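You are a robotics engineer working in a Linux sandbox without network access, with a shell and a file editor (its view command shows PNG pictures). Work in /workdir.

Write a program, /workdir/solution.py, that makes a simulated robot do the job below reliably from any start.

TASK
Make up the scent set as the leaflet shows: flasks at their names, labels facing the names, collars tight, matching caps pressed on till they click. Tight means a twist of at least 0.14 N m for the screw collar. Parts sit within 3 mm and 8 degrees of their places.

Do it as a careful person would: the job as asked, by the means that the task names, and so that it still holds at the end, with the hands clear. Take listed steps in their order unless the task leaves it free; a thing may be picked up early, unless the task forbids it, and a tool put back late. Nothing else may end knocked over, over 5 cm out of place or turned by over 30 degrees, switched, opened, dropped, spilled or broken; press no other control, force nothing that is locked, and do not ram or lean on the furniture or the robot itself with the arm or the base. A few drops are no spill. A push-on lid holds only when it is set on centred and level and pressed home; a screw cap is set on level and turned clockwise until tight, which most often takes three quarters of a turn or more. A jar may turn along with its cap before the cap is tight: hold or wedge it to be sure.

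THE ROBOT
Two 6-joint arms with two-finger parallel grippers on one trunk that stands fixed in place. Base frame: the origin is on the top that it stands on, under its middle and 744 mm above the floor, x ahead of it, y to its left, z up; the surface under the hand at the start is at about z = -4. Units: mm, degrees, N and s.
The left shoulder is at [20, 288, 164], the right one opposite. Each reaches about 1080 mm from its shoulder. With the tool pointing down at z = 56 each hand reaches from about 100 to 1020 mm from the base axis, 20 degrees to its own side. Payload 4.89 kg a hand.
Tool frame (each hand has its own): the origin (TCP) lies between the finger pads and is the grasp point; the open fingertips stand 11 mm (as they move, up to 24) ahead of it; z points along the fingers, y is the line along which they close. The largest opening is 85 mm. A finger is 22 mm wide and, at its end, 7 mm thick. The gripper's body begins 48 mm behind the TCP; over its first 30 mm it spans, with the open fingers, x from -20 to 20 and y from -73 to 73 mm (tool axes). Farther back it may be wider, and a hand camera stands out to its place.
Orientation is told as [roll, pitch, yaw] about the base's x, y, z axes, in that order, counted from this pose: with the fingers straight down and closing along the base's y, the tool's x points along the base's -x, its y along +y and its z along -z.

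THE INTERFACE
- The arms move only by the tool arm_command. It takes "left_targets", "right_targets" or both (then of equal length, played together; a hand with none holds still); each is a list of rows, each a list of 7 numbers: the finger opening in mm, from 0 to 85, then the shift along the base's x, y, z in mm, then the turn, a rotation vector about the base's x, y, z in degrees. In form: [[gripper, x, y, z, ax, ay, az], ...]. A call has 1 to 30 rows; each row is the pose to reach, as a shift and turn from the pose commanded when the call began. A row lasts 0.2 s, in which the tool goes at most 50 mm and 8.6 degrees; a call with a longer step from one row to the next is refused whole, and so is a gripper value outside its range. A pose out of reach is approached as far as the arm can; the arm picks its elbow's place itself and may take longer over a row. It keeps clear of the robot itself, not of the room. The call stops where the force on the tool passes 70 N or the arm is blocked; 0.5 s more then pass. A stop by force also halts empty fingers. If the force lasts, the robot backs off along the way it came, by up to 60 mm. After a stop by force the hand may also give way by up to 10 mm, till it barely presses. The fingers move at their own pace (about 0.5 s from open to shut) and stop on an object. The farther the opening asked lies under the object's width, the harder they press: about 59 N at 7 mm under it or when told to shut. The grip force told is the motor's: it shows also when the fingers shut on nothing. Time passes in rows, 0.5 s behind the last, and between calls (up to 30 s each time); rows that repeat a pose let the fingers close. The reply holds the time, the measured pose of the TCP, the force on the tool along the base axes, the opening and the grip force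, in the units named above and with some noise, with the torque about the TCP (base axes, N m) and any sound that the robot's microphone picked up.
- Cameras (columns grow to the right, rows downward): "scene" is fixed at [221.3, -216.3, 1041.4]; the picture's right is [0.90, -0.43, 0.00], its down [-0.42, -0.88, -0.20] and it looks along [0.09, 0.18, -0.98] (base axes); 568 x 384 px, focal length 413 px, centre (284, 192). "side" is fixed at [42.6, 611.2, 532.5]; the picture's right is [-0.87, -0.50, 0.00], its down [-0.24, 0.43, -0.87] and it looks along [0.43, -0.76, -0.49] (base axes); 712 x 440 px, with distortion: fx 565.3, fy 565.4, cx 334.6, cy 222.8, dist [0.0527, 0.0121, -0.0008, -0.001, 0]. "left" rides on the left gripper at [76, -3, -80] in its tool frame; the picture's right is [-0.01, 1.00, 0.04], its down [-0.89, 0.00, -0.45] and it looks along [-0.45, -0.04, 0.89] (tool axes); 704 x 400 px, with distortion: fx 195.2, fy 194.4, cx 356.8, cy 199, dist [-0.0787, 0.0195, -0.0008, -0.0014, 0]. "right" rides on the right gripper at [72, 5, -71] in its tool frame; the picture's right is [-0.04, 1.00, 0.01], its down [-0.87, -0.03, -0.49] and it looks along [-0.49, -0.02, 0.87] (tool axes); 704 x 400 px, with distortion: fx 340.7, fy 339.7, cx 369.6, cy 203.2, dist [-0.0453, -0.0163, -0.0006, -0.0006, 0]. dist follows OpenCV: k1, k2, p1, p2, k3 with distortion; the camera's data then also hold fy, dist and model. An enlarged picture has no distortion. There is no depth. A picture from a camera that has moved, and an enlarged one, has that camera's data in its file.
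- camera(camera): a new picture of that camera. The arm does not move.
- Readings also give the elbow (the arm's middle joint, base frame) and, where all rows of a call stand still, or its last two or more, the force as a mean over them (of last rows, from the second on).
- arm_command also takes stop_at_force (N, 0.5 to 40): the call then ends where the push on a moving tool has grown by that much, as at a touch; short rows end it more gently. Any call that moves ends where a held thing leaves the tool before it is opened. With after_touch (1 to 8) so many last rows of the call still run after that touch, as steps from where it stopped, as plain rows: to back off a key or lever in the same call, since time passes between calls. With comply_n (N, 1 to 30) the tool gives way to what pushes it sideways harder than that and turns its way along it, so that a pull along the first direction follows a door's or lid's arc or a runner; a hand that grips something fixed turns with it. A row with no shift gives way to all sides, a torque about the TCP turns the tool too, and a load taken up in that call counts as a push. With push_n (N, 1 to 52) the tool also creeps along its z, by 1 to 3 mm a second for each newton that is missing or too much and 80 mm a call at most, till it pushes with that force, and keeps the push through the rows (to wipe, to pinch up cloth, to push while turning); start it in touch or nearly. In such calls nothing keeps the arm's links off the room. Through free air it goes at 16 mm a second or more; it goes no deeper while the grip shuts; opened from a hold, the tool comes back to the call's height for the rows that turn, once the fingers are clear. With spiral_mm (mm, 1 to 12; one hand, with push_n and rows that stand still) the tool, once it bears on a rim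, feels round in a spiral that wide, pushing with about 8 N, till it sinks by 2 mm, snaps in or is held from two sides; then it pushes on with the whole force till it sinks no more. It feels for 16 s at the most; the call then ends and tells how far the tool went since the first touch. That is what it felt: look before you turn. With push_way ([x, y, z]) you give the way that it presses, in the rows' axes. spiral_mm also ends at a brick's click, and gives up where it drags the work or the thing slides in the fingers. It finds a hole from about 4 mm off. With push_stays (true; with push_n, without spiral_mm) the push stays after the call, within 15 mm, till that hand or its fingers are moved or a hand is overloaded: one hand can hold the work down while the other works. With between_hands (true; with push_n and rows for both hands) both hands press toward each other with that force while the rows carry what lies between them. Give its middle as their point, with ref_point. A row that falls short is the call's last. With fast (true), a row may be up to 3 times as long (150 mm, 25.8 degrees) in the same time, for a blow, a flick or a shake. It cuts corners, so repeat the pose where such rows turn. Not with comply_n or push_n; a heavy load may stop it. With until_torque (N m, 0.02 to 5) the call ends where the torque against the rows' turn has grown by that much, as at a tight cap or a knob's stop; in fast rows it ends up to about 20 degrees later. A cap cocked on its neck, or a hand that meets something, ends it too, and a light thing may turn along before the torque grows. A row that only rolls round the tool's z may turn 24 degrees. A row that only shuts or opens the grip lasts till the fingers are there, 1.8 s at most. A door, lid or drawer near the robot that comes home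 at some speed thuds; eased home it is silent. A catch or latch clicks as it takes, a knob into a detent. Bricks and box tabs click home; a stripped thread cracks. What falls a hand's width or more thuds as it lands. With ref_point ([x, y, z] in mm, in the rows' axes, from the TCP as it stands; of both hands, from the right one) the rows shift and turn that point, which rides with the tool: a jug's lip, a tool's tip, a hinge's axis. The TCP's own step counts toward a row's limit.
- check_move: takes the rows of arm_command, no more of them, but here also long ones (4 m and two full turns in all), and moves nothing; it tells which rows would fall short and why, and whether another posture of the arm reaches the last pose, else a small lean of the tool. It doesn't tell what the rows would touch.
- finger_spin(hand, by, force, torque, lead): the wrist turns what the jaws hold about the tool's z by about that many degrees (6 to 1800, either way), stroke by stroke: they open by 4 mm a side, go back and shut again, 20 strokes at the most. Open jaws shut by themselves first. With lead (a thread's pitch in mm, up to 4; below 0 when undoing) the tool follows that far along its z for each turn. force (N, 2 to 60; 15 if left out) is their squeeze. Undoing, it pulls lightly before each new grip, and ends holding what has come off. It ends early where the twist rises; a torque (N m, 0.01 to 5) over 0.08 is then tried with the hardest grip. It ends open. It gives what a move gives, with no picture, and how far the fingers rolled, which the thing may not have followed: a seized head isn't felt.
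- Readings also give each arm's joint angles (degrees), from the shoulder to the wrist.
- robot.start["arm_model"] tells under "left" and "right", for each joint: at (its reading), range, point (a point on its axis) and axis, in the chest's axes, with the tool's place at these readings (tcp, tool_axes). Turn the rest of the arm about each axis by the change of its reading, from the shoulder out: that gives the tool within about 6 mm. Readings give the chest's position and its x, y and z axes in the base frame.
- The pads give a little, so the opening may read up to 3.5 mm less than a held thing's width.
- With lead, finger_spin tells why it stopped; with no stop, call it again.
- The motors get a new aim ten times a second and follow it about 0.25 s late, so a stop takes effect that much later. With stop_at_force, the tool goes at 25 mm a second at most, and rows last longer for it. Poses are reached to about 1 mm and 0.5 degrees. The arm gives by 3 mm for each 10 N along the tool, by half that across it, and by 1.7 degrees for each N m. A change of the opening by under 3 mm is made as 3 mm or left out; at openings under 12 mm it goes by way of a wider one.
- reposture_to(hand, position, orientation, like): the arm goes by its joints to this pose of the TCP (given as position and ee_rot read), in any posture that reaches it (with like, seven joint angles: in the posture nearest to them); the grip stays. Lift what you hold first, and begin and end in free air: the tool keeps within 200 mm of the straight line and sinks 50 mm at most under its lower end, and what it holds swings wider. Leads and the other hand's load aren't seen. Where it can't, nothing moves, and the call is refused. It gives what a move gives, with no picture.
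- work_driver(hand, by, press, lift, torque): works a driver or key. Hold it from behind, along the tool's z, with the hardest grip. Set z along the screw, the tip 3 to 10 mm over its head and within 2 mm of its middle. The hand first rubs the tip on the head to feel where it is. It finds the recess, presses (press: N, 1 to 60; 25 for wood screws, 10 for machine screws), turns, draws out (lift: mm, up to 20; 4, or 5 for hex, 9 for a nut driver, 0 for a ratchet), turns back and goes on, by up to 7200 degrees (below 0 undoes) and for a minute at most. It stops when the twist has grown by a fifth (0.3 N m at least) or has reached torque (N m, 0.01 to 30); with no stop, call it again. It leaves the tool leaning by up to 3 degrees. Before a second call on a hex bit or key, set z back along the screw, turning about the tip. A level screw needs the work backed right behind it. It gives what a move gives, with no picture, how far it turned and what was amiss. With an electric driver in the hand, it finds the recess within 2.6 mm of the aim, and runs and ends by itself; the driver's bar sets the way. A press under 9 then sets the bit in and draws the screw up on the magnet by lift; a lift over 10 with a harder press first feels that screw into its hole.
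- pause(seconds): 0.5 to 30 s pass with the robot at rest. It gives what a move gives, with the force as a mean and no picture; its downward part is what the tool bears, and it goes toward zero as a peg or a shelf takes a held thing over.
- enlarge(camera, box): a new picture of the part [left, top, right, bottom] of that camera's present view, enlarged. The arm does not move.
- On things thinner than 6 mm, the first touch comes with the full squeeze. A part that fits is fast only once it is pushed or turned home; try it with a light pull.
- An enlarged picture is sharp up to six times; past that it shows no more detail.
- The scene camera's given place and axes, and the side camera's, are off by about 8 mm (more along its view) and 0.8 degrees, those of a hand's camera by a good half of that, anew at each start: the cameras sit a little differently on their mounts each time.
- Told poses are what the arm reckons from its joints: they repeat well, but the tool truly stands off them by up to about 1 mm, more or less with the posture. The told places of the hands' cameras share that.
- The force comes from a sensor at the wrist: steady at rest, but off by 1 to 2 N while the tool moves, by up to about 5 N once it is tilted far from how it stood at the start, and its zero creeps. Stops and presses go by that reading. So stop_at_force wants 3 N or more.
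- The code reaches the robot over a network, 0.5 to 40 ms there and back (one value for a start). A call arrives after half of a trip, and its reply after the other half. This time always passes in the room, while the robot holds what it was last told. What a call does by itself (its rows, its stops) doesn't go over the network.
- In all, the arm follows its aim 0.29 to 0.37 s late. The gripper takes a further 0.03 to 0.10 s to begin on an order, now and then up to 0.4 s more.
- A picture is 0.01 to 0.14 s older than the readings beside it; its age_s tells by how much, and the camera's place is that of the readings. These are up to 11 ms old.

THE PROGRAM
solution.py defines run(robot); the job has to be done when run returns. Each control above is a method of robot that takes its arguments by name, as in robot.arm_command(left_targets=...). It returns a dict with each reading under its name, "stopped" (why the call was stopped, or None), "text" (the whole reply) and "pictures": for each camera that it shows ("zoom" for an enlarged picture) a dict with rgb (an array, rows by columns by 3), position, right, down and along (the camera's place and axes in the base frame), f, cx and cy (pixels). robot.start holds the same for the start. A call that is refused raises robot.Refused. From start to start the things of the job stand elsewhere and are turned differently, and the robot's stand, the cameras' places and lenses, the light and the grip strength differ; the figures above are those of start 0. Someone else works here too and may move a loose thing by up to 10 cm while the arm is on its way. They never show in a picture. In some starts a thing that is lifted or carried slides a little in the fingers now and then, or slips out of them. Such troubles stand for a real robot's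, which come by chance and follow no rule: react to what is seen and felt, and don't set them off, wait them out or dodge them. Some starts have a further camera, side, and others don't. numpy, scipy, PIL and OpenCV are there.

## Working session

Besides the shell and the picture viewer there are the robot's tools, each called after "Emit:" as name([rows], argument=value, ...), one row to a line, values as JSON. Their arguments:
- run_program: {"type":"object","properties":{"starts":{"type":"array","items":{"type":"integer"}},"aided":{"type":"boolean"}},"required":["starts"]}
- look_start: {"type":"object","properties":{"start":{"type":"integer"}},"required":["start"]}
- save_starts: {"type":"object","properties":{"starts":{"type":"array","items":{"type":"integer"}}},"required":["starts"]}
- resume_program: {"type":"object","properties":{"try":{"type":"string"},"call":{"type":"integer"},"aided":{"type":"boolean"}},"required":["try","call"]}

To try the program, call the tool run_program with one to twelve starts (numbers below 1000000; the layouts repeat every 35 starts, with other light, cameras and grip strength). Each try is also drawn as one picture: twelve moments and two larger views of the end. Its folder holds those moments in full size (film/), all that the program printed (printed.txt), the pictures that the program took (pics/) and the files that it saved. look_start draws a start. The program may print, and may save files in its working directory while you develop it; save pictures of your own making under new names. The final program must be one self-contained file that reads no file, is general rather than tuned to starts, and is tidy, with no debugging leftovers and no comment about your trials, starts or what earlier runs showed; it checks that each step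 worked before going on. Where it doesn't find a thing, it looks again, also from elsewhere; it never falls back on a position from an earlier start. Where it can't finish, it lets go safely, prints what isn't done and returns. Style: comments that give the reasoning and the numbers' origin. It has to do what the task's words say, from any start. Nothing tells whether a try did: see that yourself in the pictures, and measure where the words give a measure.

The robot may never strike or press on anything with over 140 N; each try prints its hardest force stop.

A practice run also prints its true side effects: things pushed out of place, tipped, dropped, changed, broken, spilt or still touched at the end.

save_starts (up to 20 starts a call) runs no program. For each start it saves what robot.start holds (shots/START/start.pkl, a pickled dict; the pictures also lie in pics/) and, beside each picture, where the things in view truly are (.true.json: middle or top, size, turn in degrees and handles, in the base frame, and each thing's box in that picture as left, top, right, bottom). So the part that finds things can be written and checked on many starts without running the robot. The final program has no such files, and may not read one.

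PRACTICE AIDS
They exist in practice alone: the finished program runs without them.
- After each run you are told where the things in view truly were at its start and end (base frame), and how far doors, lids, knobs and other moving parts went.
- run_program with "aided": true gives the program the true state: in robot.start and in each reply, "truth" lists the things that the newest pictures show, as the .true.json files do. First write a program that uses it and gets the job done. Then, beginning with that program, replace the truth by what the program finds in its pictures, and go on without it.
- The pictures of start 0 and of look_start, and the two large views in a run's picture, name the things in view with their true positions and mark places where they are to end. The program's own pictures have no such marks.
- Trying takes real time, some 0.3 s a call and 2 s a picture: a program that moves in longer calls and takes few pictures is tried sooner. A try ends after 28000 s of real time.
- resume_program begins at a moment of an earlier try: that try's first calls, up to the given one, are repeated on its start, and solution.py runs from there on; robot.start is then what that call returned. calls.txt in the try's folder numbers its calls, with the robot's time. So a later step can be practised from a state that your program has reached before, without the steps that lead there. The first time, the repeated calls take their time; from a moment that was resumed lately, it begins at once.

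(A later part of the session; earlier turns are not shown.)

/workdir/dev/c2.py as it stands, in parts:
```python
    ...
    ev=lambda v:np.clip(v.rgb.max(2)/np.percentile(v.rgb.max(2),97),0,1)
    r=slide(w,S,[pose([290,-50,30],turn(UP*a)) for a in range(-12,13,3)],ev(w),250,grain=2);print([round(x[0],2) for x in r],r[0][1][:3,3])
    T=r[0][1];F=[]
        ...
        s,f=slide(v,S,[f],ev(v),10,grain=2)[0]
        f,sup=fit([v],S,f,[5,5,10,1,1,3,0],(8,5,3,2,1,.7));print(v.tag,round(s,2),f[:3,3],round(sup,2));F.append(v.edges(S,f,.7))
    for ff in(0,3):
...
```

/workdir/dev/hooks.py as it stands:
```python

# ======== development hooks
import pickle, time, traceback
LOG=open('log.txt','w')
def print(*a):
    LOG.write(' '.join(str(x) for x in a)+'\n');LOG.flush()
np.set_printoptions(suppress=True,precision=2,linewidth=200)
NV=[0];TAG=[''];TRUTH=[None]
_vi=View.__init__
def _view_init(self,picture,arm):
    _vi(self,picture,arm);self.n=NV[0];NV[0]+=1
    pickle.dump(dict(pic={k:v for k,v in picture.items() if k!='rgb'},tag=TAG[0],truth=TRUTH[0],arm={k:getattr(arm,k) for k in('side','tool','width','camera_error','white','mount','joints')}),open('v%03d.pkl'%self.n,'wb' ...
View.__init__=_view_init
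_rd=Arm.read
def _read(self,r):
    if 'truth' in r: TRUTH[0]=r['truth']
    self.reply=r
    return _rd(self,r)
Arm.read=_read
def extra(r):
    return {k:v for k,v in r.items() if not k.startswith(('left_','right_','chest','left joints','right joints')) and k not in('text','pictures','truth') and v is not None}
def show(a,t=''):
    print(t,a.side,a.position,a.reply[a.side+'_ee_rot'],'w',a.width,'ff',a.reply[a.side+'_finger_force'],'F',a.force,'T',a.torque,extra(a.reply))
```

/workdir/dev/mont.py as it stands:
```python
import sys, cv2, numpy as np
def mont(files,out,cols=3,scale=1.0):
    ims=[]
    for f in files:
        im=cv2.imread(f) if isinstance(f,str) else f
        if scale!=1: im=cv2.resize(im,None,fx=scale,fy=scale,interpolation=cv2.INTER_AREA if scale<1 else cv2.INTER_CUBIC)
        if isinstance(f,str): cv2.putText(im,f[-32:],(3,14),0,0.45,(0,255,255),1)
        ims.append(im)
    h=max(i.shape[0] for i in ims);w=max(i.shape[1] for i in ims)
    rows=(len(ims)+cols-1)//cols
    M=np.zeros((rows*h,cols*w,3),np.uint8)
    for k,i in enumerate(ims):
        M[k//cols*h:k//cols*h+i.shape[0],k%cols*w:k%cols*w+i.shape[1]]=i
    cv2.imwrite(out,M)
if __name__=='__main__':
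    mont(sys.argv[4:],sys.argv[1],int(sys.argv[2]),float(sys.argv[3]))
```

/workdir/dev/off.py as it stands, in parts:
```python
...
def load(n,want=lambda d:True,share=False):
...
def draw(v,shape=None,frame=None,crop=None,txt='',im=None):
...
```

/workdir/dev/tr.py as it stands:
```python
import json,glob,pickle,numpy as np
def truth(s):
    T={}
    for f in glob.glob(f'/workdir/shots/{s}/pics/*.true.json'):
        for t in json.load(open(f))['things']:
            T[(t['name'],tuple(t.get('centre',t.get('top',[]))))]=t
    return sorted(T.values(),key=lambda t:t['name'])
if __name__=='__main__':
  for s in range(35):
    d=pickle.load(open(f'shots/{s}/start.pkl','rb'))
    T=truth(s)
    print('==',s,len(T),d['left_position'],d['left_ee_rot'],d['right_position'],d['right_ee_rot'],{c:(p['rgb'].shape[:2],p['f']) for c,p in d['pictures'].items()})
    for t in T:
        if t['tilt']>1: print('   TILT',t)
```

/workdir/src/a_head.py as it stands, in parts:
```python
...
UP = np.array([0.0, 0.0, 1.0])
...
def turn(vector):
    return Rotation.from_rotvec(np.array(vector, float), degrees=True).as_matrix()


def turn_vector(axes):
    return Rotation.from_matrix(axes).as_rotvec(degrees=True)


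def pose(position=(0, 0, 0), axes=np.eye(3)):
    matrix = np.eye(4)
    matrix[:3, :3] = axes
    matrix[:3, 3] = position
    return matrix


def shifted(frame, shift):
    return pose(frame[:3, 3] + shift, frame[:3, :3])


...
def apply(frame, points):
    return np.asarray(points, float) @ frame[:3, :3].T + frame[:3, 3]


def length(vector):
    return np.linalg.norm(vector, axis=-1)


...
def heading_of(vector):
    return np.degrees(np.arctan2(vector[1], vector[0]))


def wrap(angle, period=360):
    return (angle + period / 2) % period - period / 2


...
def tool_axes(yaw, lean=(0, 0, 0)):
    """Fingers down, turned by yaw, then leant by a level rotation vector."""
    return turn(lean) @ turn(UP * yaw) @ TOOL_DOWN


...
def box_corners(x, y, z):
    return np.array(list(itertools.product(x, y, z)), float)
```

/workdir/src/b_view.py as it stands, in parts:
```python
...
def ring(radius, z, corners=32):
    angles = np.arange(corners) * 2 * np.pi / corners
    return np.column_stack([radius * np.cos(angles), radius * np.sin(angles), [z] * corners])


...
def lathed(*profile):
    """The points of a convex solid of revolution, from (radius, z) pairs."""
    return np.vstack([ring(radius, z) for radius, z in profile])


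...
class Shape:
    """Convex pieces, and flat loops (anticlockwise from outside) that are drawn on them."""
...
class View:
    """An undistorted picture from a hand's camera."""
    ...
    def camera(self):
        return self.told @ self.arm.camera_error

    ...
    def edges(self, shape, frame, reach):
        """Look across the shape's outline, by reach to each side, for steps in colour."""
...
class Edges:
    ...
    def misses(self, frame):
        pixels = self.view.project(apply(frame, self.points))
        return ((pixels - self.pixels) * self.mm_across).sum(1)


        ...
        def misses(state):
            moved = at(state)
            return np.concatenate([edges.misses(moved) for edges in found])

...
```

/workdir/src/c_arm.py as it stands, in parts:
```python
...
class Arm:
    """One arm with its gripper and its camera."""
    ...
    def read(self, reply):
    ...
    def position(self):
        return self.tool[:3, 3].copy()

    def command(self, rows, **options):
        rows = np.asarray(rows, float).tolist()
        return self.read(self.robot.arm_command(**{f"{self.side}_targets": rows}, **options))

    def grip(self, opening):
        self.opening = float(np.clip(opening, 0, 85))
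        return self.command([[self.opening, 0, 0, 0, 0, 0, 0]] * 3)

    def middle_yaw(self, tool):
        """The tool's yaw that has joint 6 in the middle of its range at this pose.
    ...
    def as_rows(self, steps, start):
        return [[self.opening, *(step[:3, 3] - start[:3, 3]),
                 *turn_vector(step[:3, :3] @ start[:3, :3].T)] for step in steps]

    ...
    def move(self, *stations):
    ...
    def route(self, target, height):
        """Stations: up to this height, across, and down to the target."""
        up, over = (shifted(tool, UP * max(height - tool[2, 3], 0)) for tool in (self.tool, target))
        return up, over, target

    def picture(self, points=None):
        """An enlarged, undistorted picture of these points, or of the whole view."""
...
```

```bash
cd /workdir/dev; python3 - <<'E'
s=open('c2.py').read()
s=s.replace("[pose([290,-50,30],turn(UP*a)) for a in range(-12,13,3)],ev(w),250","[pose([290,y,30],turn(UP*a)) for a in range(-12,13,3) for y in (-200,-50,100)],ev(w),90").replace("[round(x[0],2) for x in r]","r[0][0]")
s=s.replace("f,sup=fit([v],S,f,[5,5,10,1,1,3,0],(8,5,3,2,1,.7))","f,sup=max((fit([v],S,f@pose([0,dy,0]),[5,5,10,1,1,3,0],(10,8,5,3,2,1,.7)) for dy in(0,-14,14)),key=lambda r:r[1])")
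open('c2.py','w').write(s)
E
python3 c2.py | grep -v ^x0
cat > c3.py <<'E'
from off import *
V5=load(5,share=True);arms={v.arm.side:v.arm for v in V5}
for k,a in arms.items():a.camera_error=pickle.load(open(f'cal0_{k}.pkl','rb'))[0]
def L(n,side):
    o=[]
    for i in range(3):
        p=pickle.load(open(f'../runs/004_start0/{n}{i}.pkl','rb'));v=View(p,arms[side]);v.raw=p['rgb'];o.append(v)
    return o
def rsq(h,r,z):
    a=np.radians([0,30,60,90]);q=np.column_stack([h-r+r*np.cos(a),h-r+r*np.sin(a),[z]*4])
    return np.vstack([q@turn(UP*k).T for k in(0,90,180,270)])
def label(h,w,a,b): return np.array([(-w,-h,a),(w,-h,a),(w,-h,b),(-w,-h,b)])
M={'col':('right',[331,-323,7],0,[12.1,12.5,9.8,15.5,9.2,20.8,6.4],lambda q:Shape([lathed((q[0],0),(q[0],q[1]),(q[2],q[3])),lathed((q[4],q[3]),(q[4],q[5]))],[ring(q[6],q[5])])),
'cap':('right',[438,-334,7],0,[13.3,28,11.8,29.2],lambda q:Shape([lathed((q[0],0),(q[0],q[1]),(q[2],q[3]))])),
'pump':('left',[452,59,11],0,[8.8,59.5,61,5.9,81.5,1.8],lambda q:Shape([lathed((q[0],q[1]),(q[0],q[2])),lathed((q[3],q[2]),(q[3],q[4]-1),(q[3]-.8,q[4]))],[ring(q[3]-.8,q[4])])),
'fl':('left',[276,59,7],-111,[16.3,1.8,53,8.6,57,68,5.9,13.5,21,44],lambda q:Shape([np.vstack([rsq(q[0],q[1],0),rsq(q[0],q[1],q[2]),ring(q[3],q[4])]),lathed((q[3],q[4]),(q[3],q[5]))],[ring(q[6],q[5]),label(q[0],*q[7:])]))}
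ims=[]
for n,(side,P,yaw,q,mk) in M.items():
    W=L(n,side)+[v for v in V5 if not isinstance(v.tag,str) and length(v.tag[1][:2]-P[:2])<3];fr=pose(P,turn(UP*yaw));q=np.array(q,float)
    def cost(q):
        S=mk(q);f,sup=fit(W,S,fr,[2,2,0,0,0,2*(n=='fl'),0],(1.5,1,.7))
        E=[v.edges(S,f,1.) for v in W];m=np.concatenate([e.misses(f) for e in E]);st=np.concatenate([e.strength for e in E])
        return -np.mean(st/(1+(m/.25)**2)),f
    c,fr=cost(q);c,fr=cost(q)
    for st in(1,.5,.5,.25,.25,.12):
        for i in range(len(q)):
            for d in(st,-st):
                q2=q.copy();q2[i]+=d;c2,f2=cost(q2)
                if c2<c:c,q,fr=c2,q2,f2;break
    print(n,q,c,fr[:3,3],heading_of(fr[:3,0]),[fit([v],mk(q),fr,[2,2,0,0,0,0,0])[0][:2,3] for v in W])
    ims+=[draw(v,mk(q),fr,280) for v in W[:3]]
mont(ims,'m1.png',6)
E
time python3 c3.py
```

```text
0.6060394644737244 [ 298.14 -136.46   30.  ]
cal0 0.62 [ 298.25 -139.54   15.61] 0.98
cal1 0.51 [ 310.3  -138.57   24.15] 0.98
cal2 0.56 [ 302.7  -138.32   18.48] 0.99
cal3 0.55 [ 298.87 -123.28   22.96] 0.98
cal4 0.59 [ 294.91 -131.17   15.72] 0.94
cal5 0.56 [ 297.99 -149.13   21.45] 0.98
cal6 0.6 [ 287.68 -142.96   18.86] 0.99
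right [ -1.47  -0.52 -16.59   0.02   0.84  -0.34  -3.12   0.35   1.85   0.04   0.33   1.77   0.11   0.     0.     0.  ] 0.115 [ 295.02 -136.11   31.85] [0.08, 0.13, 0.06, 0.13, 0.33, 0.11, 0.15]
right [ -1.44  -0.59 -16.24   0.02   0.83  -0.34  -3.12   0.34   1.85   0.04   0.33   1.76   0.14  -0.17   0.02  -0.09] 0.114 [ 295.02 -136.11   31.85] [0.07, 0.12, 0.06, 0.14, 0.32, 0.11, 0.16]
0.5880502462387085 [ 295.46 -138.27   30.  ]
cal0 0.59 [ 297.49 -135.15   41.17] 0.99
cal2 0.5 [ 293.39 -135.34   41.15] 1.0
cal3 0.59 [ 292.34 -141.58   40.03] 0.99
cal4 0.54 [ 292.63 -136.33   41.42] 0.94
left [-1.07 -2.49  9.23  0.18 -0.08 -0.45 -0.51  1.34  2.05 -0.01  0.61  1.68 -0.12  0.    0.    0.  ] 0.063 [ 294.96 -136.93   32.05] [0.06, 0.05, 0.07, 0.08]
left [-1.28 -2.6   9.31  0.16 -0.09 -0.5  -0.54  1.27  2.11 -0.01  0.59  1.73 -0.12 -0.08 -0.42  0.02] 0.063 [ 294.92 -136.99   32.11] [0.06, 0.05, 0.07, 0.08]
col [12.85 15.12 10.92 16.62  9.32 20.55  6.53] -0.7496925125789886 [ 331.24 -322.49    7.  ] 0.0 [array([ 331.28, -322.69]), array([ 331.18, -322.42]), array([ 331.19, -322.4 ]), array([ 331.14, -322.45]), array([ 331.38, -322.47])]
cap [13.55 26.63 11.17 28.95] -0.8092648449220922 [ 437.88 -333.56    7.  ] 0.0 [array([ 437.76, -333.64]), array([ 437.84, -333.35]), array([ 437.99, -333.61])]Traceback (most recent call last):
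  File "/workdir/dev/c3.py", line 28, in <module>
    q2=q.copy();q2[i]+=d;c2,f2=cost(q2)
                               ~~~~^^^^
  File "/workdir/dev/c3.py", line 21, in cost
    S=mk(q);f,sup=fit(W,S,fr,[2,2,0,0,0,2*(n=='fl'),0],(1.5,1,.7))
  File "/workdir/dev/c3.py", line 15, in <lambda>
    'pump':('left',[452,59,11],0,[8.8,59.5,61,5.9,81.5,1.8],lambda q:Shape([lathed((q[0],q[1]),(q[0],q[2])),lathed((q[3],q[2]),(q[3],q[4]-1),(q[3]-.8,q[4]))],[ring(q[3]-.8,q[4])])),
                                                                     ~~~~~^^^^^^^^^^^^^^^^^^^^^^^^^^^^^^^^^^^^^^^^^^^^^^^^^^^^^^^^^^^^^^^^^^^^^^^^^^^^^^^^^^^^^^^^^^^^^^^^^^^^^^^^^
  File "/workdir/src/b_view.py", line 35, in __init__
    hull = ConvexHull(piece)
  File "scipy/spatial/_qhull.pyx", line 2492, in scipy.spatial._qhull.ConvexHull.__init__
  File "scipy/spatial/_qhull.pyx", line 356, in scipy.spatial._qhull._Qhull.__init__
scipy.spatial._qhull.QhullError: QH6154 Qhull precision error: Initial simplex is flat (facet 1 is coplanar with the interior point)

While executing:  | qhull i Qt
Options selected for Qhull 2020.2.r 2020/08/31:
  run-id 437976165  incidence  Qtriangulate  _pre-merge  _zero-centrum
  _max-width 18  Error-roundoff 6.4e-14  _one-merge 4.5e-13
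  _near-inside 2.3e-12  Visible-distance 1.3e-13  U-max-coplanar 1.3e-13
  Width-outside 2.6e-13  _wide-facet 7.7e-13  _maxoutside 5.2e-13

The input to qhull appears to be less than 3 dimensional, or a
computation has overflowed.

Qhull could not construct a clearly convex simplex from points:
- p8(v4): 5.4e-16   8.8    59
- p24(v3): -1.6e-15  -8.8    59
- p0(v2):   8.8     0    59
- p16(v1):  -8.8 1.1e-15    59

The center point is coplanar with a facet, or a vertex is coplanar
with a neighboring facet.  The maximum round off error for
computing distances is 6.4e-14.  The center point, facets and distances
to the center point are as follows:

center point -4.441e-16 2.694e-16    58.75

facet p24 p0 p16 distance=    0
facet p8 p0 p16 distance=    0
facet p8 p24 p16 distance=    0
facet p8 p24 p0 distance=    0

These points either have a maximum or minimum x-coordinate, or
they maximize the determinant for k coordinates.  Trial points
are first selected from points that maximize a coordinate.

The min and max coordinates for each dimension are:
  0:      -8.8       8.8  difference= 17.6
  1:      -8.8       8.8  difference= 17.6
  2:     58.75     58.75  difference=    0

If the input should be full dimensional, you have several options that
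may determine an initial simplex:
  - use 'QJ'  to joggle the input and make it full dimensional
  - use 'QbB' to scale the points to the unit cube
  - use 'QR0' to randomly rotate the input for different maximum points
  - use 'Qs'  to search all points for the initial simplex
  - use 'En'  to specify a maximum roundoff error less than 6.4e-14.
  - trace execution with 'T3' to see the determinant for each point.

If the input is lower dimensional:
  - use 'QJ' to joggle the input and make it full dimensional
  - use 'Qbk:0Bk:0' to delete coordinate k from the input.  You should
    pick the coordinate with the least range.  The hull will have the
    correct topology.
  - determine the flat containing the points, rotate the points
    into a coordinate plane, and delete the other coordinates.
  - add one or more points to make the input full dimensional.


real	0m5.965s
user	0m6.026s
sys	0m0.120s
```

View /workdir/dev/m1.png

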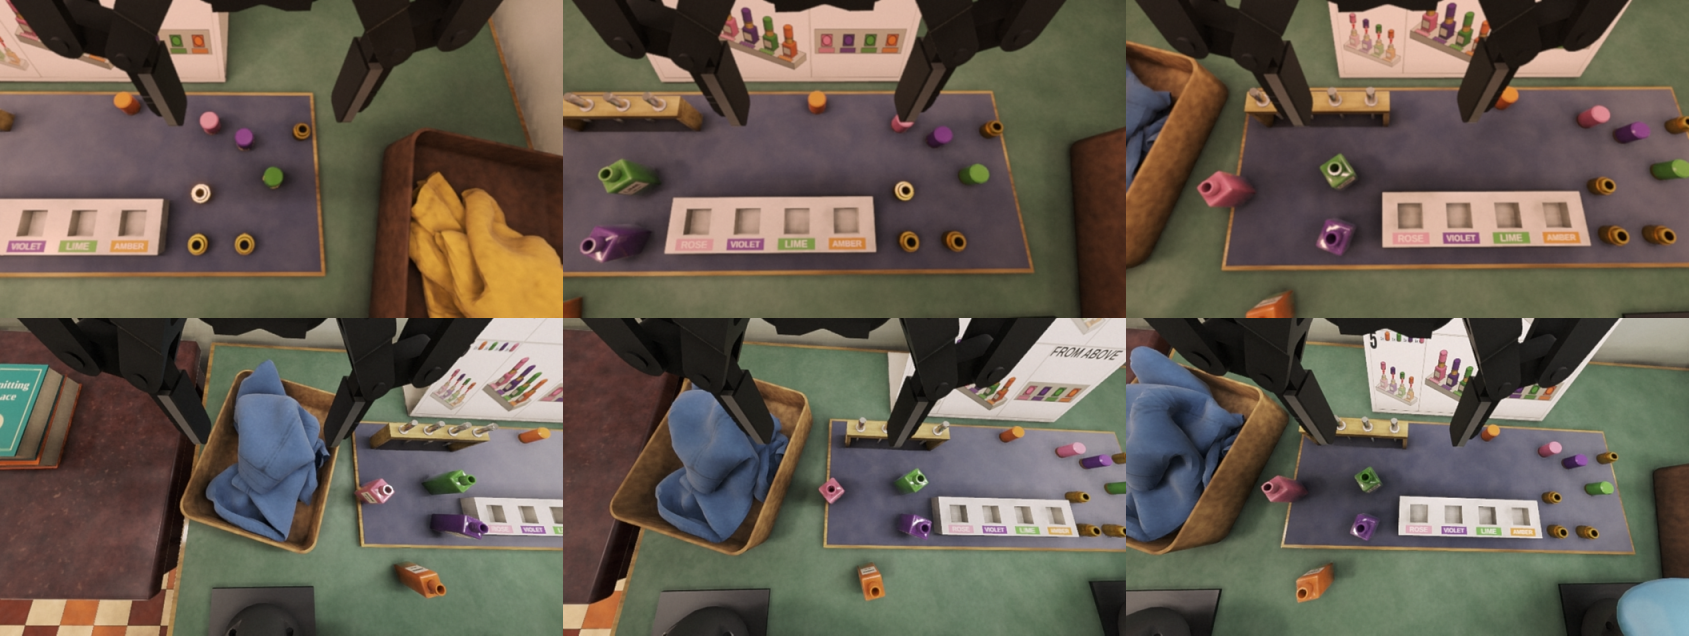

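```bash
cd /workdir/dev; rm m1.png; sed -i 's/\[8.8,59.5,61,5.9,81.5,1.8\]/[8.8,1.5,60,6.2,81.5]/; s/lathed((q\[0\],q\[1\]),(q\[0\],q\[2\])),lathed((q\[3\],q\[2\])/lathed((q[0],q[2]-abs(q[1])-.01),(q[0],q[2])),lathed((q[3],q[2])/' c3.py; python3 c3.py 2>&1 | tail -8 | cut -c1-300
```

```text
col [12.85 15.12 10.92 16.62  9.32 20.55  6.53] -0.7496925125789886 [ 331.24 -322.49    7.  ] 0.0 [array([ 331.28, -322.69]), array([ 331.18, -322.42]), array([ 331.19, -322.4 ]), array([ 331.14, -322.45]), array([ 331.38, -322.47])]
cap [13.55 26.63 11.17 28.95] -0.8092648449220922 [ 437.88 -333.56    7.  ] 0.0 [array([ 437.76, -333.64]), array([ 437.84, -333.35]), array([ 437.99, -333.61])]
pump [ 8.68  2.12 58.5   5.95 81.63] -0.6682990754276267 [451.84  59.34  11.  ] 0.0 [array([451.94,  59.21]), array([451.88,  59.37]), array([451.73,  59.33])]
fl [16.3   1.8  54.75  8.35 57.5  67.75  6.15 13.25 20.75 43.12] -0.6022737563929789 [276.52  58.5    7.  ] -111.19524540780019 [array([276.6 ,  58.45]), array([276.98,  58.41]), array([276.38,  58.64])]
```

View /workdir/dev/m1.png

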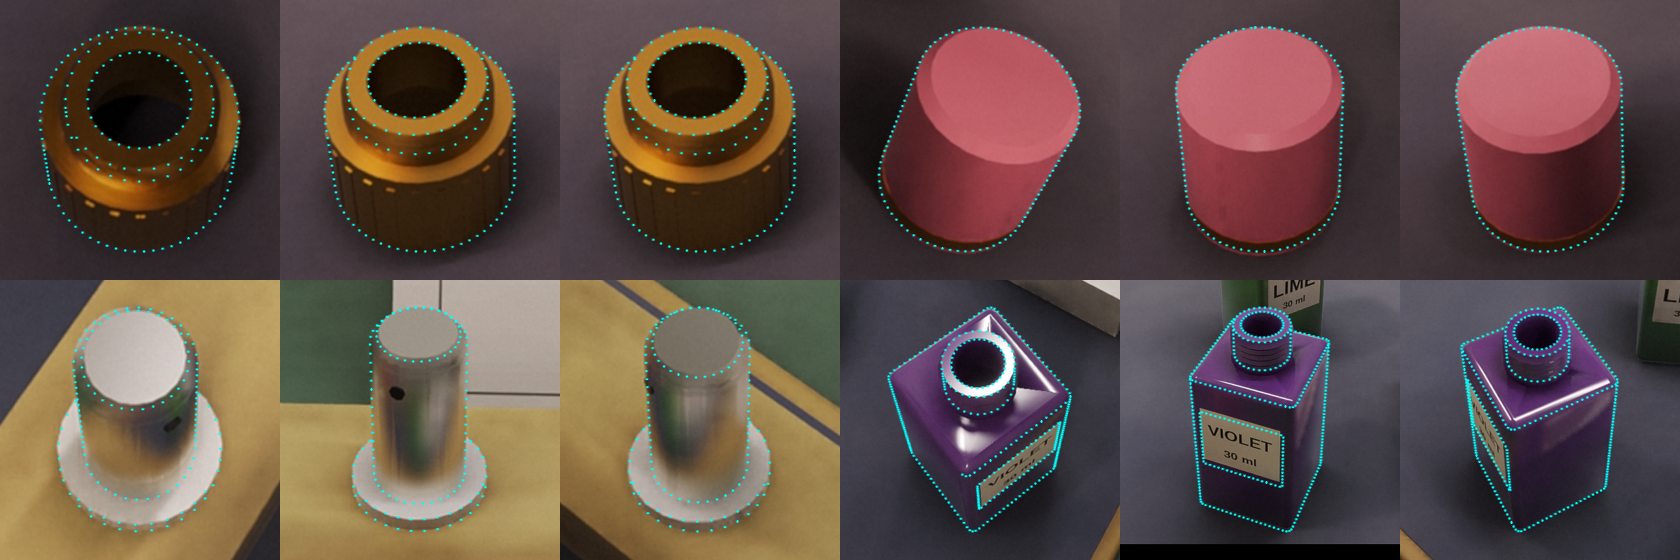

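```bash
cd /workdir; cat > dev/e4.py <<'E'
def run(robot):
    L=Arm(robot,'left');Rr=Arm(robot,'right')
    L.camera_error=pose([-1.07,-2.49,9.23],turn([.18,-.08,-.45]));Rr.camera_error=pose([-1.47,-.52,-16.59],turn([.02,.84,-.34]))
    park=lambda a:pose([380,a.mirror*560,230],tool_axes(0))
    for a in sorted((L,Rr),key=lambda a:-a.mirror*a.position[1]):
        p=a.position;a.move(pose([400,p[1],max(p[2],230)],tool_axes(0)),park(a))
    def pk(a,i,z):return np.array([295,-136.9 if a is L else -136.1,z])+turn(UP*-1.3)@[0.1,(1.5-i)*66.3,0]
    def exact(a,T):
        for i in range(2):
            a.command(a.as_rows([T,T],a.tool))
            print('   err',a.position-T[:3,3],turn_vector(a.tool[:3,:3]@T[:3,:3].T))
    def go(a,p,yaw,h=190):
        T=pose(p,tool_axes(yaw));a.move(*a.route(T,h));print('   err0',a.position-T[:3,3],turn_vector(a.tool[:3,:3]@T[:3,:3].T));exact(a,T)
    def down(a,d,f,step=2,**k):
        n=int(np.ceil(abs(d)/step));a.command([[a.opening,0,0,-d*(i+1)/n,0,0,0] for i in range(n)],stop_at_force=f,**k);show(a,f'down {d}')
    def up(a,d):a.move(shifted(a.tool,UP*d))
    def hand(a,tag):TAG[0]=tag;a.picture(apply(a.tool,box_corners([-18,18],[-20,20],[-15,80 if 'pump' in tag else 45])))
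    def tr(n,P):
        r=robot.camera(camera='scene');print('  TRUE',[(t['name'],t['centre'],t['yaw'],t['tilt'],t['foot_top_z'],{k:v for k,v in t.items() if k not in('name','centre','yaw','tilt','foot_top_z','size','box')}) for t in r['truth'] if length(np.array(t['centre'][:2])-P[:2])<25])
    try:
        for i,P,yaw in((1,[276.5,58.5,59],-21),(2,[357,57,59],34)):
            L.grip(48);go(L,P,yaw);L.grip(0);show(L,'grip');up(L,60);hand(L,'flask')
            go(L,pk(L,i,32+52+5),-1.3,150);hand(L,'flask2');down(L,35,6);L.grip(42);up(L,70);tr('',pk(L,i,0))
        for i,P in((1,[451.8,59.3,96]),(2,[451,11,96])):
            L.grip(30);go(L,P,0);L.grip(0);show(L,'grip');up(L,80);hand(L,'pump')
            go(L,pk(L,i,185),0,185);hand(L,'pump2');down(L,55,4,5);down(L,35,4);L.grip(25);up(L,60);tr('',pk(L,i,0));hand(L,'pump3')
        L.move(*L.route(pose([380,0,200],tool_axes(0)),190),park(L))
        a=Rr
        for i,P in((1,[331.2,-322.5,33]),(2,[261,-385,33])):
            a.grip(38);go(a,P,0,160);a.grip(0);show(a,'grip');up(a,80);hand(a,'collar')
            go(a,pk(a,i,140),0,160);hand(a,'collar2');down(a,50,5);tr('',pk(a,i,0));hand(a,'collar3')
            if i==1:
                for k in range(3):
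                    r=a.read(robot.finger_spin(hand='right',by=900,force=20,torque=.2,lead=2.5));show(a,'spin');print(r['text'][-400:]);tr('',pk(a,i,0))
            else:
                for k in range(5):
                    a.grip(34);a.move(pose(a.position,tool_axes(a.middle_yaw(a.tool)+90)));a.grip(0);show(a,'regrip')
                    r=a.command([[0,0,0,0,0,0,-10*(j+1)] for j in range(17)],until_torque=.2,push_n=4);show(a,'turn');tr('',pk(a,i,0))
                    if r['stopped']:break
            a.grip(36);up(a,60);hand(a,'collar4')
        for i,P in((1,[410,-386,38]),(2,[351,-427,38])):
            a.grip(40);go(a,P,45,160);a.grip(0);show(a,'grip');up(a,80);hand(a,'cap')
            go(a,pk(a,i,145),0,160);hand(a,'cap2');down(a,40,5);tr('',pk(a,i,0))
            for f in(10,20,30,45):
                r=a.command([[0,0,0,0,0,0,0]]*8,push_n=f);show(a,f'push{f}')
            tr('',pk(a,i,0));a.grip(38);show(a,'open');up(a,60);hand(a,'cap3')
    except Exception: print(traceback.format_exc())
E
sed -i 's/(2,\[261,-385,33\])/(2,[423,-474,33])/' dev/e4.py; cat src/a_head.py src/b_view.py src/c_arm.py dev/hooks.py dev/e4.py > solution.py
```

```text
(no output)
```

Emit:
run_program(starts=[0], aided=true)

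```text
start 0: the program ran to its end; ended at 312 s after 152 calls; force stops 0; side effects: none; picture: runs/006_start0/film.png
truly, at the start (base frame, mm): rose flask middle [338.0, 209.0, 41.0], turned -140.0 degrees; spray pump middle [454.0, 157.0, 51.0], turned -91.0 degrees; violet flask middle [276.0, 59.0, 41.0], turned -111.0 degrees; spray pump middle [453.0, 108.0, 51.0], turned -129.0 degrees; lime flask middle [357.0, 57.0, 41.0], turned -56.0 degrees; spray pump middle [452.0, 59.0, 51.0], turned -113.0 degrees; amber flask middle [184.0, 140.0, 30.0], turned 101.0 degrees; spray pump middle [451.0, 11.0, 51.0], turned -91.0 degrees; screw collar middle [263.0, -321.0, 17.0], turned -91.0 degrees; pink flask cap middle [438.0, -334.0, 21.0], turned 105.0 degrees; screw collar middle [261.0, -385.0, 17.0], turned -91.0 degrees; purple flask cap middle [410.0, -386.0, 21.0], turned -123.0 degrees; screw collar middle [331.0, -323.0, 17.0], turned -91.0 degrees; green flask cap middle [351.0, -427.0, 21.0], turned -45.0 degrees; screw collar middle [423.0, -474.0, 17.0], turned -22.0 degrees; orange flask cap middle [474.0, -202.0, 21.0], turned 150.0 degrees
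truly, at the end (base frame, mm): rose flask middle [339.0, 209.0, 41.0], turned -140.0 degrees; spray pump middle [454.0, 157.0, 51.0], turned -91.0 degrees; violet flask middle [296.0, -103.0, 50.0], turned -91.0 degrees; spray pump middle [453.0, 108.0, 51.0], turned -130.0 degrees; lime flask middle [295.0, -170.0, 50.0], turned -90.0 degrees; spray pump middle [297.0, -103.0, 69.0], turned -113.0 degrees; amber flask middle [184.0, 140.0, 30.0], turned 101.0 degrees; spray pump middle [295.0, -170.0, 69.0], turned -90.0 degrees; screw collar middle [263.0, -321.0, 17.0], turned -91.0 degrees; pink flask cap middle [438.0, -334.0, 21.0], turned 105.0 degrees; screw collar middle [261.0, -385.0, 17.0], turned -91.0 degrees; purple flask cap middle [296.0, -103.0, 105.0], turned -168.0 degrees; screw collar middle [296.0, -103.0, 85.0], turned 2.0 degrees; green flask cap middle [351.0, -427.0, 21.0], turned -45.0 degrees; screw collar middle [295.0, -170.0, 86.0], turned -47.0 degrees; orange flask cap middle [474.0, -202.0, 21.0], turned 150.0 degrees
```

```bash
cd /workdir; cat $(ls -d runs/* | tail -1)/log.txt | tr -s ' '| awk '!/ err/ || NR<14' | grep -v '^right_\|^chest' | cut -c1-330
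```

```text
 err0 [-0.8 -0.3 0.2] [ 0.13 0.06 -0.2 ]
 err [0.7 0.5 0.2] [0. 0. 0.3]
 err [ 0.3 -0.5 0.4] [ 0.09 -0.04 -0.2 ]
grip left [276.9 57.9 59.5] [0.1, 0.0, -21.2] w 33.1 ff 58.7 F [ 0.1 -0.3 2.1] T [ 0.01 0.01 -0.01] {'clock': 15.6}
 err0 [ 0.45 -0.14 -0.1 ] [-0. -0.2 0.2]
 err [0.35 0.06 0.1 ] [-0. -0.2 0.2]
 err [ 0.45 0.06 -0.3 ] [ 0.21 0.29 -0.3 ]
down 35 left [ 295.8 -104.2 69.3] [0.1, 0.1, -1.6] w 33.1 ff 59.1 F [ 0.4 -0.1 0.9] T [ 0.02 -0.09 0.01] {'stopped': "stopped in row 13 (left hand): the force on the tool changed by as much as was asked; the commanded pose now lies on the row's line, as far along as the tool got", 'clock': 24.0, 'stopped in row 13 (left hand)': 
 TRUE [('violet flask', [295.0, -104.0, 50.0], -92.0, 0, [16.0, 85.0], {})]
 err0 [-0.4 0.4 0.5] [ 0.08 0.06 -0.1 ]
 err [ 0.7 -0.2 0.3] [ 0. 0. -0.1]
 err [-0.3 0.3 -0.7] [ 0. 0. -0.1]
grip left [356.7 57.3 58.3] [0.0, 0.0, 34.3] w 33.1 ff 58.2 F [0.1 0. 0. ] T [ 0.04 0.07 -0.01] {'clock': 34.2}
down 35 left [ 295. -170.2 68.3] [-0.1, 0.3, -1.2] w 33.1 ff 58.9 F [-0.3 -0.1 0.2] T [ 0.02 -0.05 -0.01] {'stopped': "stopped in row 14 (left hand): the force on the tool changed by as much as was asked; the commanded pose now lies on the row's line, as far along as the tool got", 'clock': 43.2, 'stopped in row 14 (left hand)':
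 TRUE [('lime flask', [295.0, -170.0, 50.0], -91.0, 0, [16.0, 85.0], {})]
grip left [451.4 59.9 96.1] [-0.2, 0.1, -0.2] w 12.1 ff 59.2 F [ 0.3 -0.3 0.4] T [ 0.06 0.06 -0.01] {'clock': 53.8}
down 55 left [ 296.1 -103.9 129.8] [-0.2, 0.2, -0.2] w 12.1 ff 58.7 F [ 0.2 -0.5 0. ] T [0.07 0.02 0.01] {'clock': 62.1}
down 35 left [ 296.7 -103.7 113.7] [-0.3, 0.2, -0.2] w 12.1 ff 58.9 F [-0.1 -0.5 0.4] T [ 0.07 -0.03 0.01] {'stopped': "stopped in row 11 (left hand): the force on the tool changed by as much as was asked; the commanded pose now lies on the row's line, as far along as the tool got", 'clock': 64.8, 'stopped in row 11 (left hand)'
 TRUE [('violet flask', [296.0, -104.0, 50.0], -92.0, 0, [16.0, 85.0], {}), ('spray pump', [297.0, -104.0, 69.0], -113.0, 0, [28.0, 110.0], {})]
grip left [450.9 10.8 96.9] [0.1, -0.2, -0.3] w 12.1 ff 58.1 F [0. 0. 0.6] T [ 0.01 -0.02 0. ] {'clock': 75.0}
down 55 left [ 294.4 -169.7 130.5] [-0.2, -0.1, 0.2] w 12.1 ff 59.0 F [-0.2 0. -0.2] T [ 0.01 -0.03 0.01] {'clock': 83.4}
down 35 left [ 294.1 -170. 114.5] [-0.2, -0.1, 0.2] w 12.1 ff 58.5 F [0.2 0. 0.9] T [0.01 0.02 0. ] {'stopped': "stopped in row 10 (left hand): the force on the tool changed by as much as was asked; the commanded pose now lies on the row's line, as far along as the tool got", 'clock': 86.0, 'stopped in row 10 (left hand)': "the 
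 TRUE [('lime flask', [295.0, -170.0, 50.0], -91.0, 0, [16.0, 85.0], {}), ('spray pump', [294.0, -170.0, 69.0], -91.0, 0, [28.0, 110.0], {})]
grip right [ 331.7 -322.2 32.6] [0.0, 0.0, 0.1] w 25.2 ff 58.4 F [ 0.2 -0.4 -0.1] T [0.08 0.05 0.01] {'clock': 101.6}
down 50 right [ 296. -103.3 105.6] [0.0, 0.0, -0.4] w 25.2 ff 59.1 F [ 0.1 -0.6 0.6] T [0.1 0.01 0.01] {'stopped': "stopped in row 20 (right hand): the force on the tool changed by as much as was asked; the commanded pose now lies on the row's line, as far along as the tool got", 'clock': 112.0, 'stopped in row 20 (right hand)':
 TRUE [('violet flask', [296.0, -104.0, 50.0], -91.0, 0, [16.0, 85.0], {}), ('spray pump', [296.0, -104.0, 69.0], -113.0, 0, [28.0, 110.0], {}), ('screw collar', [296.0, -104.0, 90.0], -92.0, 0, [80.0, 101.0], {})]
spin right [ 295.6 -102.9 100.5] [-0.6, -0.5, -0.7] w 38.0 ff 0.0 F [ 0.3 -0.6 0.5] T [0.09 0.05 0.01] {'clock': 173.6, 'fingers rolled': 900.0, 'strokes': 7}
0.6, -0.5, -0.7]
fingers rolled: 900.0
strokes: 7
 TRUE [('violet flask', [296.0, -104.0, 50.0], -93.0, 0, [16.0, 85.0], {}), ('spray pump', [296.0, -104.0, 69.0], -115.0, 0, [28.0, 110.0], {}), ('screw collar', [296.0, -104.0, 85.0], 89.0, 0, [75.0, 96.0], {})]
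spin right [ 294.9 -101.9 100.6] [0.3, -0.3, -86.8] w 38.0 ff 0.0 F [ 0.3 -0.2 -0.5] T [0.05 0.05 0.01] {'stopped': 'the twist at the wrist rose to the torque asked for', 'clock': 188.6, 'fingers rolled': 78.0, 'strokes': 3}
e: [0.11, -0.12, -0.25]
fingers rolled: 78.0
strokes: 3
stopped: the twist at the wrist rose to the torque asked for
 TRUE [('violet flask', [295.0, -104.0, 50.0], -90.0, 0, [16.0, 85.0], {}), ('spray pump', [296.0, -104.0, 69.0], -113.0, 0, [28.0, 110.0], {}), ('screw collar', [295.0, -104.0, 85.0], 5.0, 0, [75.0, 96.0], {})]
spin right [ 295.6 -101.8 100.6] [0.3, -0.3, -94.4] w 37.6 ff 0.0 F [ 0.3 -0.6 0.1] T [0.09 0.05 0. ] {'stopped': 'the twist at the wrist rose to the torque asked for', 'clock': 200.1, 'fingers rolled': 1.0, 'strokes': 2}
rce: [0.64, -0.53, -0.04]
fingers rolled: 1.0
strokes: 2
stopped: the twist at the wrist rose to the torque asked for
 TRUE [('violet flask', [296.0, -104.0, 50.0], -90.0, 0, [16.0, 85.0], {}), ('spray pump', [296.0, -104.0, 69.0], -112.0, 0, [28.0, 110.0], {}), ('screw collar', [296.0, -104.0, 85.0], 4.0, 0, [75.0, 96.0], {})]
grip right [ 423.1 -474. 33.2] [0.1, 0.0, -0.3] w 25.2 ff 59.0 F [ 0.3 -0.3 0.4] T [0.06 0.04 0.01] {'clock': 211.5}
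down 50 right [ 293.9 -169.3 106.8] [-0.1, -0.4, 0.1] w 25.2 ff 58.4 F [ 0.1 -0.5 1.7] T [0.09 0.02 0.02] {'stopped': "stopped in row 19 (right hand): the force on the tool changed by as much as was asked; the commanded pose now lies on the row's line, as far along as the tool got", 'clock': 222.0, 'stopped in row 19 (right hand
 TRUE [('lime flask', [294.0, -170.0, 51.0], -91.0, 0, [16.0, 85.0], {}), ('spray pump', [294.0, -170.0, 69.0], -90.0, 0, [28.0, 110.0], {}), ('screw collar', [294.0, -170.0, 90.0], -22.0, 0, [80.0, 101.0], {})]
regrip right [ 293.7 -169.1 106.4] [-0.1, -0.1, 114.2] w 24.8 ff 58.7 F [-0.1 -0.1 0.9] T [0.01 0. 0.02] {'clock': 228.9}
turn right [ 294.3 -169.7 105.4] [-0.1, -0.1, -56.2] w 24.8 ff 59.1 F [-0.1 -0.3 3.2] T [0.03 0.03 0.02] {'clock': 232.9}
 TRUE [('lime flask', [294.0, -170.0, 50.0], -93.0, 0, [16.0, 85.0], {}), ('spray pump', [294.0, -170.0, 69.0], -92.0, 0, [28.0, 110.0], {}), ('screw collar', [294.0, -170.0, 89.0], 168.0, 0, [79.0, 100.0], {})]
regrip right [ 293.8 -169.6 103.9] [-0.1, -0.2, 114.1] w 25.2 ff 58.9 F [ 0.9 0.3 -0.3] T [-0.03 0.14 0.02] {'clock': 241.1}
turn right [ 294.5 -169.7 102.9] [-0.1, -0.2, -56.2] w 25.2 ff 58.4 F [-0.8 -0.8 3.6] T [0.1 0.05 0.03] {'clock': 245.1}
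 TRUE [('lime flask', [294.0, -170.0, 50.0], -93.0, 0, [16.0, 85.0], {}), ('spray pump', [295.0, -170.0, 69.0], -92.0, 0, [28.0, 110.0], {}), ('screw collar', [294.0, -170.0, 88.0], -2.0, 0, [78.0, 99.0], {})]
regrip right [ 294.2 -169.4 101.4] [0.1, 0.2, 114.6] w 24.8 ff 58.6 F [ 0.4 -0.5 0.8] T [0.07 0.07 0.02] {'clock': 253.3}
turn right [ 294.2 -169.4 100.5] [-0.1, 0.2, -55.8] w 24.8 ff 58.4 F [-0.3 -1.4 3.5] T [0.04 0.07 0.04] {'clock': 257.4}
 TRUE [('lime flask', [294.0, -170.0, 50.0], -93.0, 0, [16.0, 85.0], {}), ('spray pump', [295.0, -170.0, 69.0], -92.0, 0, [28.0, 110.0], {}), ('screw collar', [294.0, -170.0, 88.0], -172.0, 0, [77.0, 98.0], {})]
regrip right [ 294.4 -168.9 99.4] [0.2, 0.0, 114.3] w 24.5 ff 58.7 F [ 0.2 -0.2 0.6] T [0.04 0.05 0.01] {'clock': 265.6}
turn right [ 294.4 -169.8 98.1] [0.1, 0.0, -56.0] w 24.5 ff 58.5 F [-0.2 -0.5 3.8] T [0.05 0.06 0.03] {'clock': 269.7}
 TRUE [('lime flask', [294.0, -170.0, 50.0], -93.0, 0, [16.0, 85.0], {}), ('spray pump', [294.0, -170.0, 69.0], -92.0, 0, [28.0, 110.0], {}), ('screw collar', [294.0, -170.0, 87.0], 18.0, 0, [76.0, 97.0], {})]
regrip right [ 294.1 -169.5 96.8] [0.0, -0.1, 113.9] w 25.2 ff 58.8 F [ 0. -0.3 0.1] T [0.05 0. 0.01] {'clock': 277.9}
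turn right [ 294.4 -169.6 96.5] [0.0, 0.0, 50.5] w 25.2 ff 58.6 F [-0.7 -0.6 2.4] T [0.01 0.15 0. ] {'stopped': 'stopped in row 9 (right hand): the torque grew by the amount asked; the commanded pose is now the measured one', 'clock': 280.0, 'stopped in row 9 (right hand)': 'the torque grew by the amount asked; the commanded pos
 TRUE [('lime flask', [294.0, -170.0, 50.0], -90.0, 0, [16.0, 85.0], {}), ('spray pump', [294.0, -170.0, 69.0], -89.0, 0, [28.0, 110.0], {}), ('screw collar', [294.0, -170.0, 86.0], -46.0, 0, [76.0, 97.0], {})]
grip right [ 409.9 -386. 38.3] [0.4, -0.1, 45.1] w 26.8 ff 59.1 F [0.1 0.1 0. ] T [-0.01 0.03 0.01] {'clock': 290.1}
down 40 right [ 295.6 -103.2 123.4] [-0.1, -0.2, 0.0] w 26.8 ff 58.8 F [-0.1 0.1 1. ] T [0.01 0.09 0.02] {'stopped': "stopped in row 13 (right hand): the force on the tool changed by as much as was asked; the commanded pose now lies on the row's line, as far along as the tool got", 'clock': 299.1, 'stopped in row 13 (right hand)
 TRUE [('violet flask', [296.0, -104.0, 50.0], -91.0, 0, [16.0, 85.0], {}), ('spray pump', [296.0, -104.0, 69.0], -113.0, 0, [28.0, 110.0], {}), ('purple flask cap', [296.0, -104.0, 107.0], -168.0, 0, [92.0, 121.0], {}), ('screw collar', [296.0, -104.0, 85.0], 2.0, 0, [75.0, 96.0], {})]
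push10 right [ 296. -102.7 123.1] [-0.1, -0.2, 0.0] w 26.8 ff 58.8 F [-1.7 -1.2 8.8] T [-0.01 0.15 0.02] {'clock': 301.4}
push20 right [ 296. -102.6 122.2] [-0.2, 0.2, 0.0] w 26.8 ff 58.9 F [-6.5 -2.9 22.8] T [-0.03 0.3 0.02] {'clock': 303.6, 'heard': 'snap'}
push30 right [ 295.9 -102.4 122.1] [-0.2, 0.0, 0.0] w 26.8 ff 59.2 F [-6.8 -4.9 29.9] T [-0.07 0.27 0.02] {'clock': 305.9}
push45 right [ 295.9 -102.4 122.1] [-0.2, 0.0, 0.1] w 26.8 ff 58.9 F [-9.5 -7.6 46.2] T [-0.11 0.37 0.02] {'clock': 308.1}
 TRUE [('violet flask', [296.0, -103.0, 50.0], -91.0, 0, [16.0, 85.0], {}), ('spray pump', [297.0, -103.0, 69.0], -113.0, 0, [28.0, 110.0], {}), ('purple flask cap', [297.0, -103.0, 105.0], -168.0, 0, [90.0, 120.0], {}), ('screw collar', [297.0, -103.0, 85.0], 2.0, 0, [74.0, 96.0], {})]
open right [ 295.8 -102.5 122.2] [-0.2, 0.0, 0.0] w 38.3 ff 0.0 F [ 0.2 -0.1 -0.5] T [0.03 0.05 0.02] {'clock': 310.5}
Traceback (most recent call last):
 File "solution.py", line 552, in run
 tr('',pk(a,i,0));a.grip(38);show(a,'open');up(a,60);hand(a,'cap3')
 ~~^^^^^^
 File "solution.py", line 522, in up
 def up(a,d):a.move(shifted(a.tool,UP*d))
 ~~~~~~^^^^^^^^^^^^^^^^^^^^^^
 File "solution.py", line 452, in move
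 raise Failed(f"the {self.side} arm fell short")
<run_path>.Failed: the right arm fell short
```

```bash
cd /workdir; tail -14 runs/006_start0/calls.txt | tr '\n' ';'; grep -n finger_spin runs/006_start0/calls.txt; python3 - <<'E'
s=open('dev/hooks.py').read()
s=s.replace("return {k:v for k,v in r.items() if not k.startswith(('left_',","return {k:(v[:18]+'..'+v[30:62] if k=='stopped' and len(v)>70 else v) for k,v in r.items() if not k.startswith(('stopped in','left_',")
open('dev/hooks.py','w').write(s)
E
cat > dev/e5.py <<'E'
def run(robot):
    a=Arm(robot,'right');show(a,'start');a.opening=0
    Z=[0,0,0,0,0,0]
    r=a.command([[0]+Z]*8,push_n=30);show(a,'push30');print(r['text'][-300:])
    r=a.command([[0]+Z]*3);show(a,'still')
    r=a.command([[0,0,0,1,0,0,0]]*3);show(a,'up1')
    r=a.command([[0,0,0,1,0,0,0]]*3);show(a,'up1')
    a.grip(38);show(a,'open')
    for i in range(3):
        r=a.command([[38,0,0,20,0,0,0]]*2);show(a,'up20')
    p=a.position;rng=np.random.default_rng(0)
    for i in range(8):
        d=rng.normal(size=3)*[15,15,0];p=p+d
        t=time.time();a.command([[38,*d,0,0,0]]);e=[a.position-p]
        for k in range(3):a.command([[38]+Z]*2);e.append(a.position-p)
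        a.command([[38,0,0,-k,0,0,0] for k in(3,6,9)]);e.append(a.position-p+UP*9);a.command([[38,0,0,9,0,0,0]]);e.append(a.position-p)
        print(d.round(),*[x.round(1) for x in e],round(time.time()-t,1))
    y0=a.middle_yaw(a.tool);a.move(pose(a.position,tool_axes(y0+160)));print(a.joints)
    for name,f in(('wrapped',lambda x:wrap(x)),('plain',lambda x:x)):
        print(name,robot.check_move(right_targets=[[38,0,0,0,0,0,f(-20.*k)] for k in range(1,17)])['text'][:200])
    t=time.time();a.command([[38,0,0,0,0,0,-23.*k] for k in range(1,15)]);show(a,'roll');print(a.joints,time.time()-t)
    a.command([[38,0,0,0,0,0,wrap(23.*k)] for k in range(1,15)]);show(a,'roll');print(a.joints)
    try:a.command([[38,0,0,-.13*k,0,0,-23.*k] for k in range(1,15)]);show(a,'roll+z')
    except robot.Refused as e:print(e)
E
cat src/a_head.py src/b_view.py src/c_arm.py dev/hooks.py dev/e5.py > solution.py
```

```text
139 291.1 s enlarge;140 293.8 s arm_command;141 294.9 s arm_command;142 295.9 s arm_command;143 295.9 s enlarge;144 299.1 s arm_command;145 299.1 s camera;146 301.4 s arm_command;147 303.6 s arm_command;148 305.9 s arm_command;149 308.1 s arm_command;150 308.1 s camera;151 310.5 s arm_command;152 311.5 s arm_command;82:82 173.6 s finger_spin
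84:84 188.6 s finger_spin
86:86 200.1 s finger_spin
```

Emit:
resume_program(try="runs/006_start0", call=144)

```text
start 0: the program crashed; ended at 299 s after 0 calls; force stops 0; side effects: sc cap1 is still touched; picture: runs/007_start0/film.png
truly, at the start (base frame, mm): rose flask middle [338.0, 209.0, 41.0], turned -140.0 degrees; spray pump middle [454.0, 157.0, 51.0], turned -91.0 degrees; violet flask middle [276.0, 59.0, 41.0], turned -111.0 degrees; spray pump middle [453.0, 108.0, 51.0], turned -129.0 degrees; lime flask middle [357.0, 57.0, 41.0], turned -56.0 degrees; spray pump middle [452.0, 59.0, 51.0], turned -113.0 degrees; amber flask middle [184.0, 140.0, 30.0], turned 101.0 degrees; spray pump middle [451.0, 11.0, 51.0], turned -91.0 degrees; screw collar middle [263.0, -321.0, 17.0], turned -91.0 degrees; pink flask cap middle [438.0, -334.0, 21.0], turned 105.0 degrees; screw collar middle [261.0, -385.0, 17.0], turned -91.0 degrees; purple flask cap middle [410.0, -386.0, 21.0], turned -123.0 degrees; screw collar middle [331.0, -323.0, 17.0], turned -91.0 degrees; green flask cap middle [351.0, -427.0, 21.0], turned -45.0 degrees; screw collar middle [423.0, -474.0, 17.0], turned -22.0 degrees; orange flask cap middle [474.0, -202.0, 21.0], turned 150.0 degrees
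truly, at the end (base frame, mm): rose flask middle [338.0, 209.0, 41.0], turned -140.0 degrees; spray pump middle [454.0, 157.0, 51.0], turned -91.0 degrees; violet flask middle [296.0, -104.0, 50.0], turned -91.0 degrees; spray pump middle [453.0, 108.0, 51.0], turned -129.0 degrees; lime flask middle [294.0, -170.0, 50.0], turned -90.0 degrees; spray pump middle [296.0, -104.0, 69.0], turned -113.0 degrees; amber flask middle [184.0, 140.0, 30.0], turned 101.0 degrees; spray pump middle [294.0, -170.0, 69.0], turned -90.0 degrees; screw collar middle [263.0, -321.0, 17.0], turned -91.0 degrees; pink flask cap middle [438.0, -334.0, 21.0], turned 105.0 degrees; screw collar middle [261.0, -385.0, 17.0], turned -91.0 degrees; purple flask cap middle [296.0, -104.0, 107.0], turned -168.0 degrees; screw collar middle [296.0, -104.0, 85.0], turned 2.0 degrees; green flask cap middle [351.0, -427.0, 21.0], turned -45.0 degrees; screw collar middle [294.0, -170.0, 86.0], turned -47.0 degrees; orange flask cap middle [474.0, -202.0, 21.0], turned 150.0 degrees
Traceback (most recent call last):
  File "solution.py", line 508, in run
    a=Arm(robot,'right');show(a,'start');a.opening=0
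  File "solution.py", line 371, in __init__
    self.lens = robot.start["pictures"][side]
                ~~~~~~~~~~~~~~~~~~~~~~~^^^^^^
KeyError: 'right'
```

```bash
cd /workdir; cat $(ls -d runs/* | tail -1)/log.txt | tr -s ' '| grep -v '^right_\|^chest' | cut -c1-230
```

```text
(no output)
```

```bash
cd /workdir; cat >> dev/hooks.py <<'E'
_ai=Arm.__init__
def _arm_init(self,robot,side):
    if side not in robot.start['pictures']: robot.start['pictures'][side]=robot.camera(camera=side)['pictures'][side]
    _ai(self,robot,side)
Arm.__init__=_arm_init
E
cat src/a_head.py src/b_view.py src/c_arm.py dev/hooks.py dev/e5.py > solution.py
```

```text
(no output)
```

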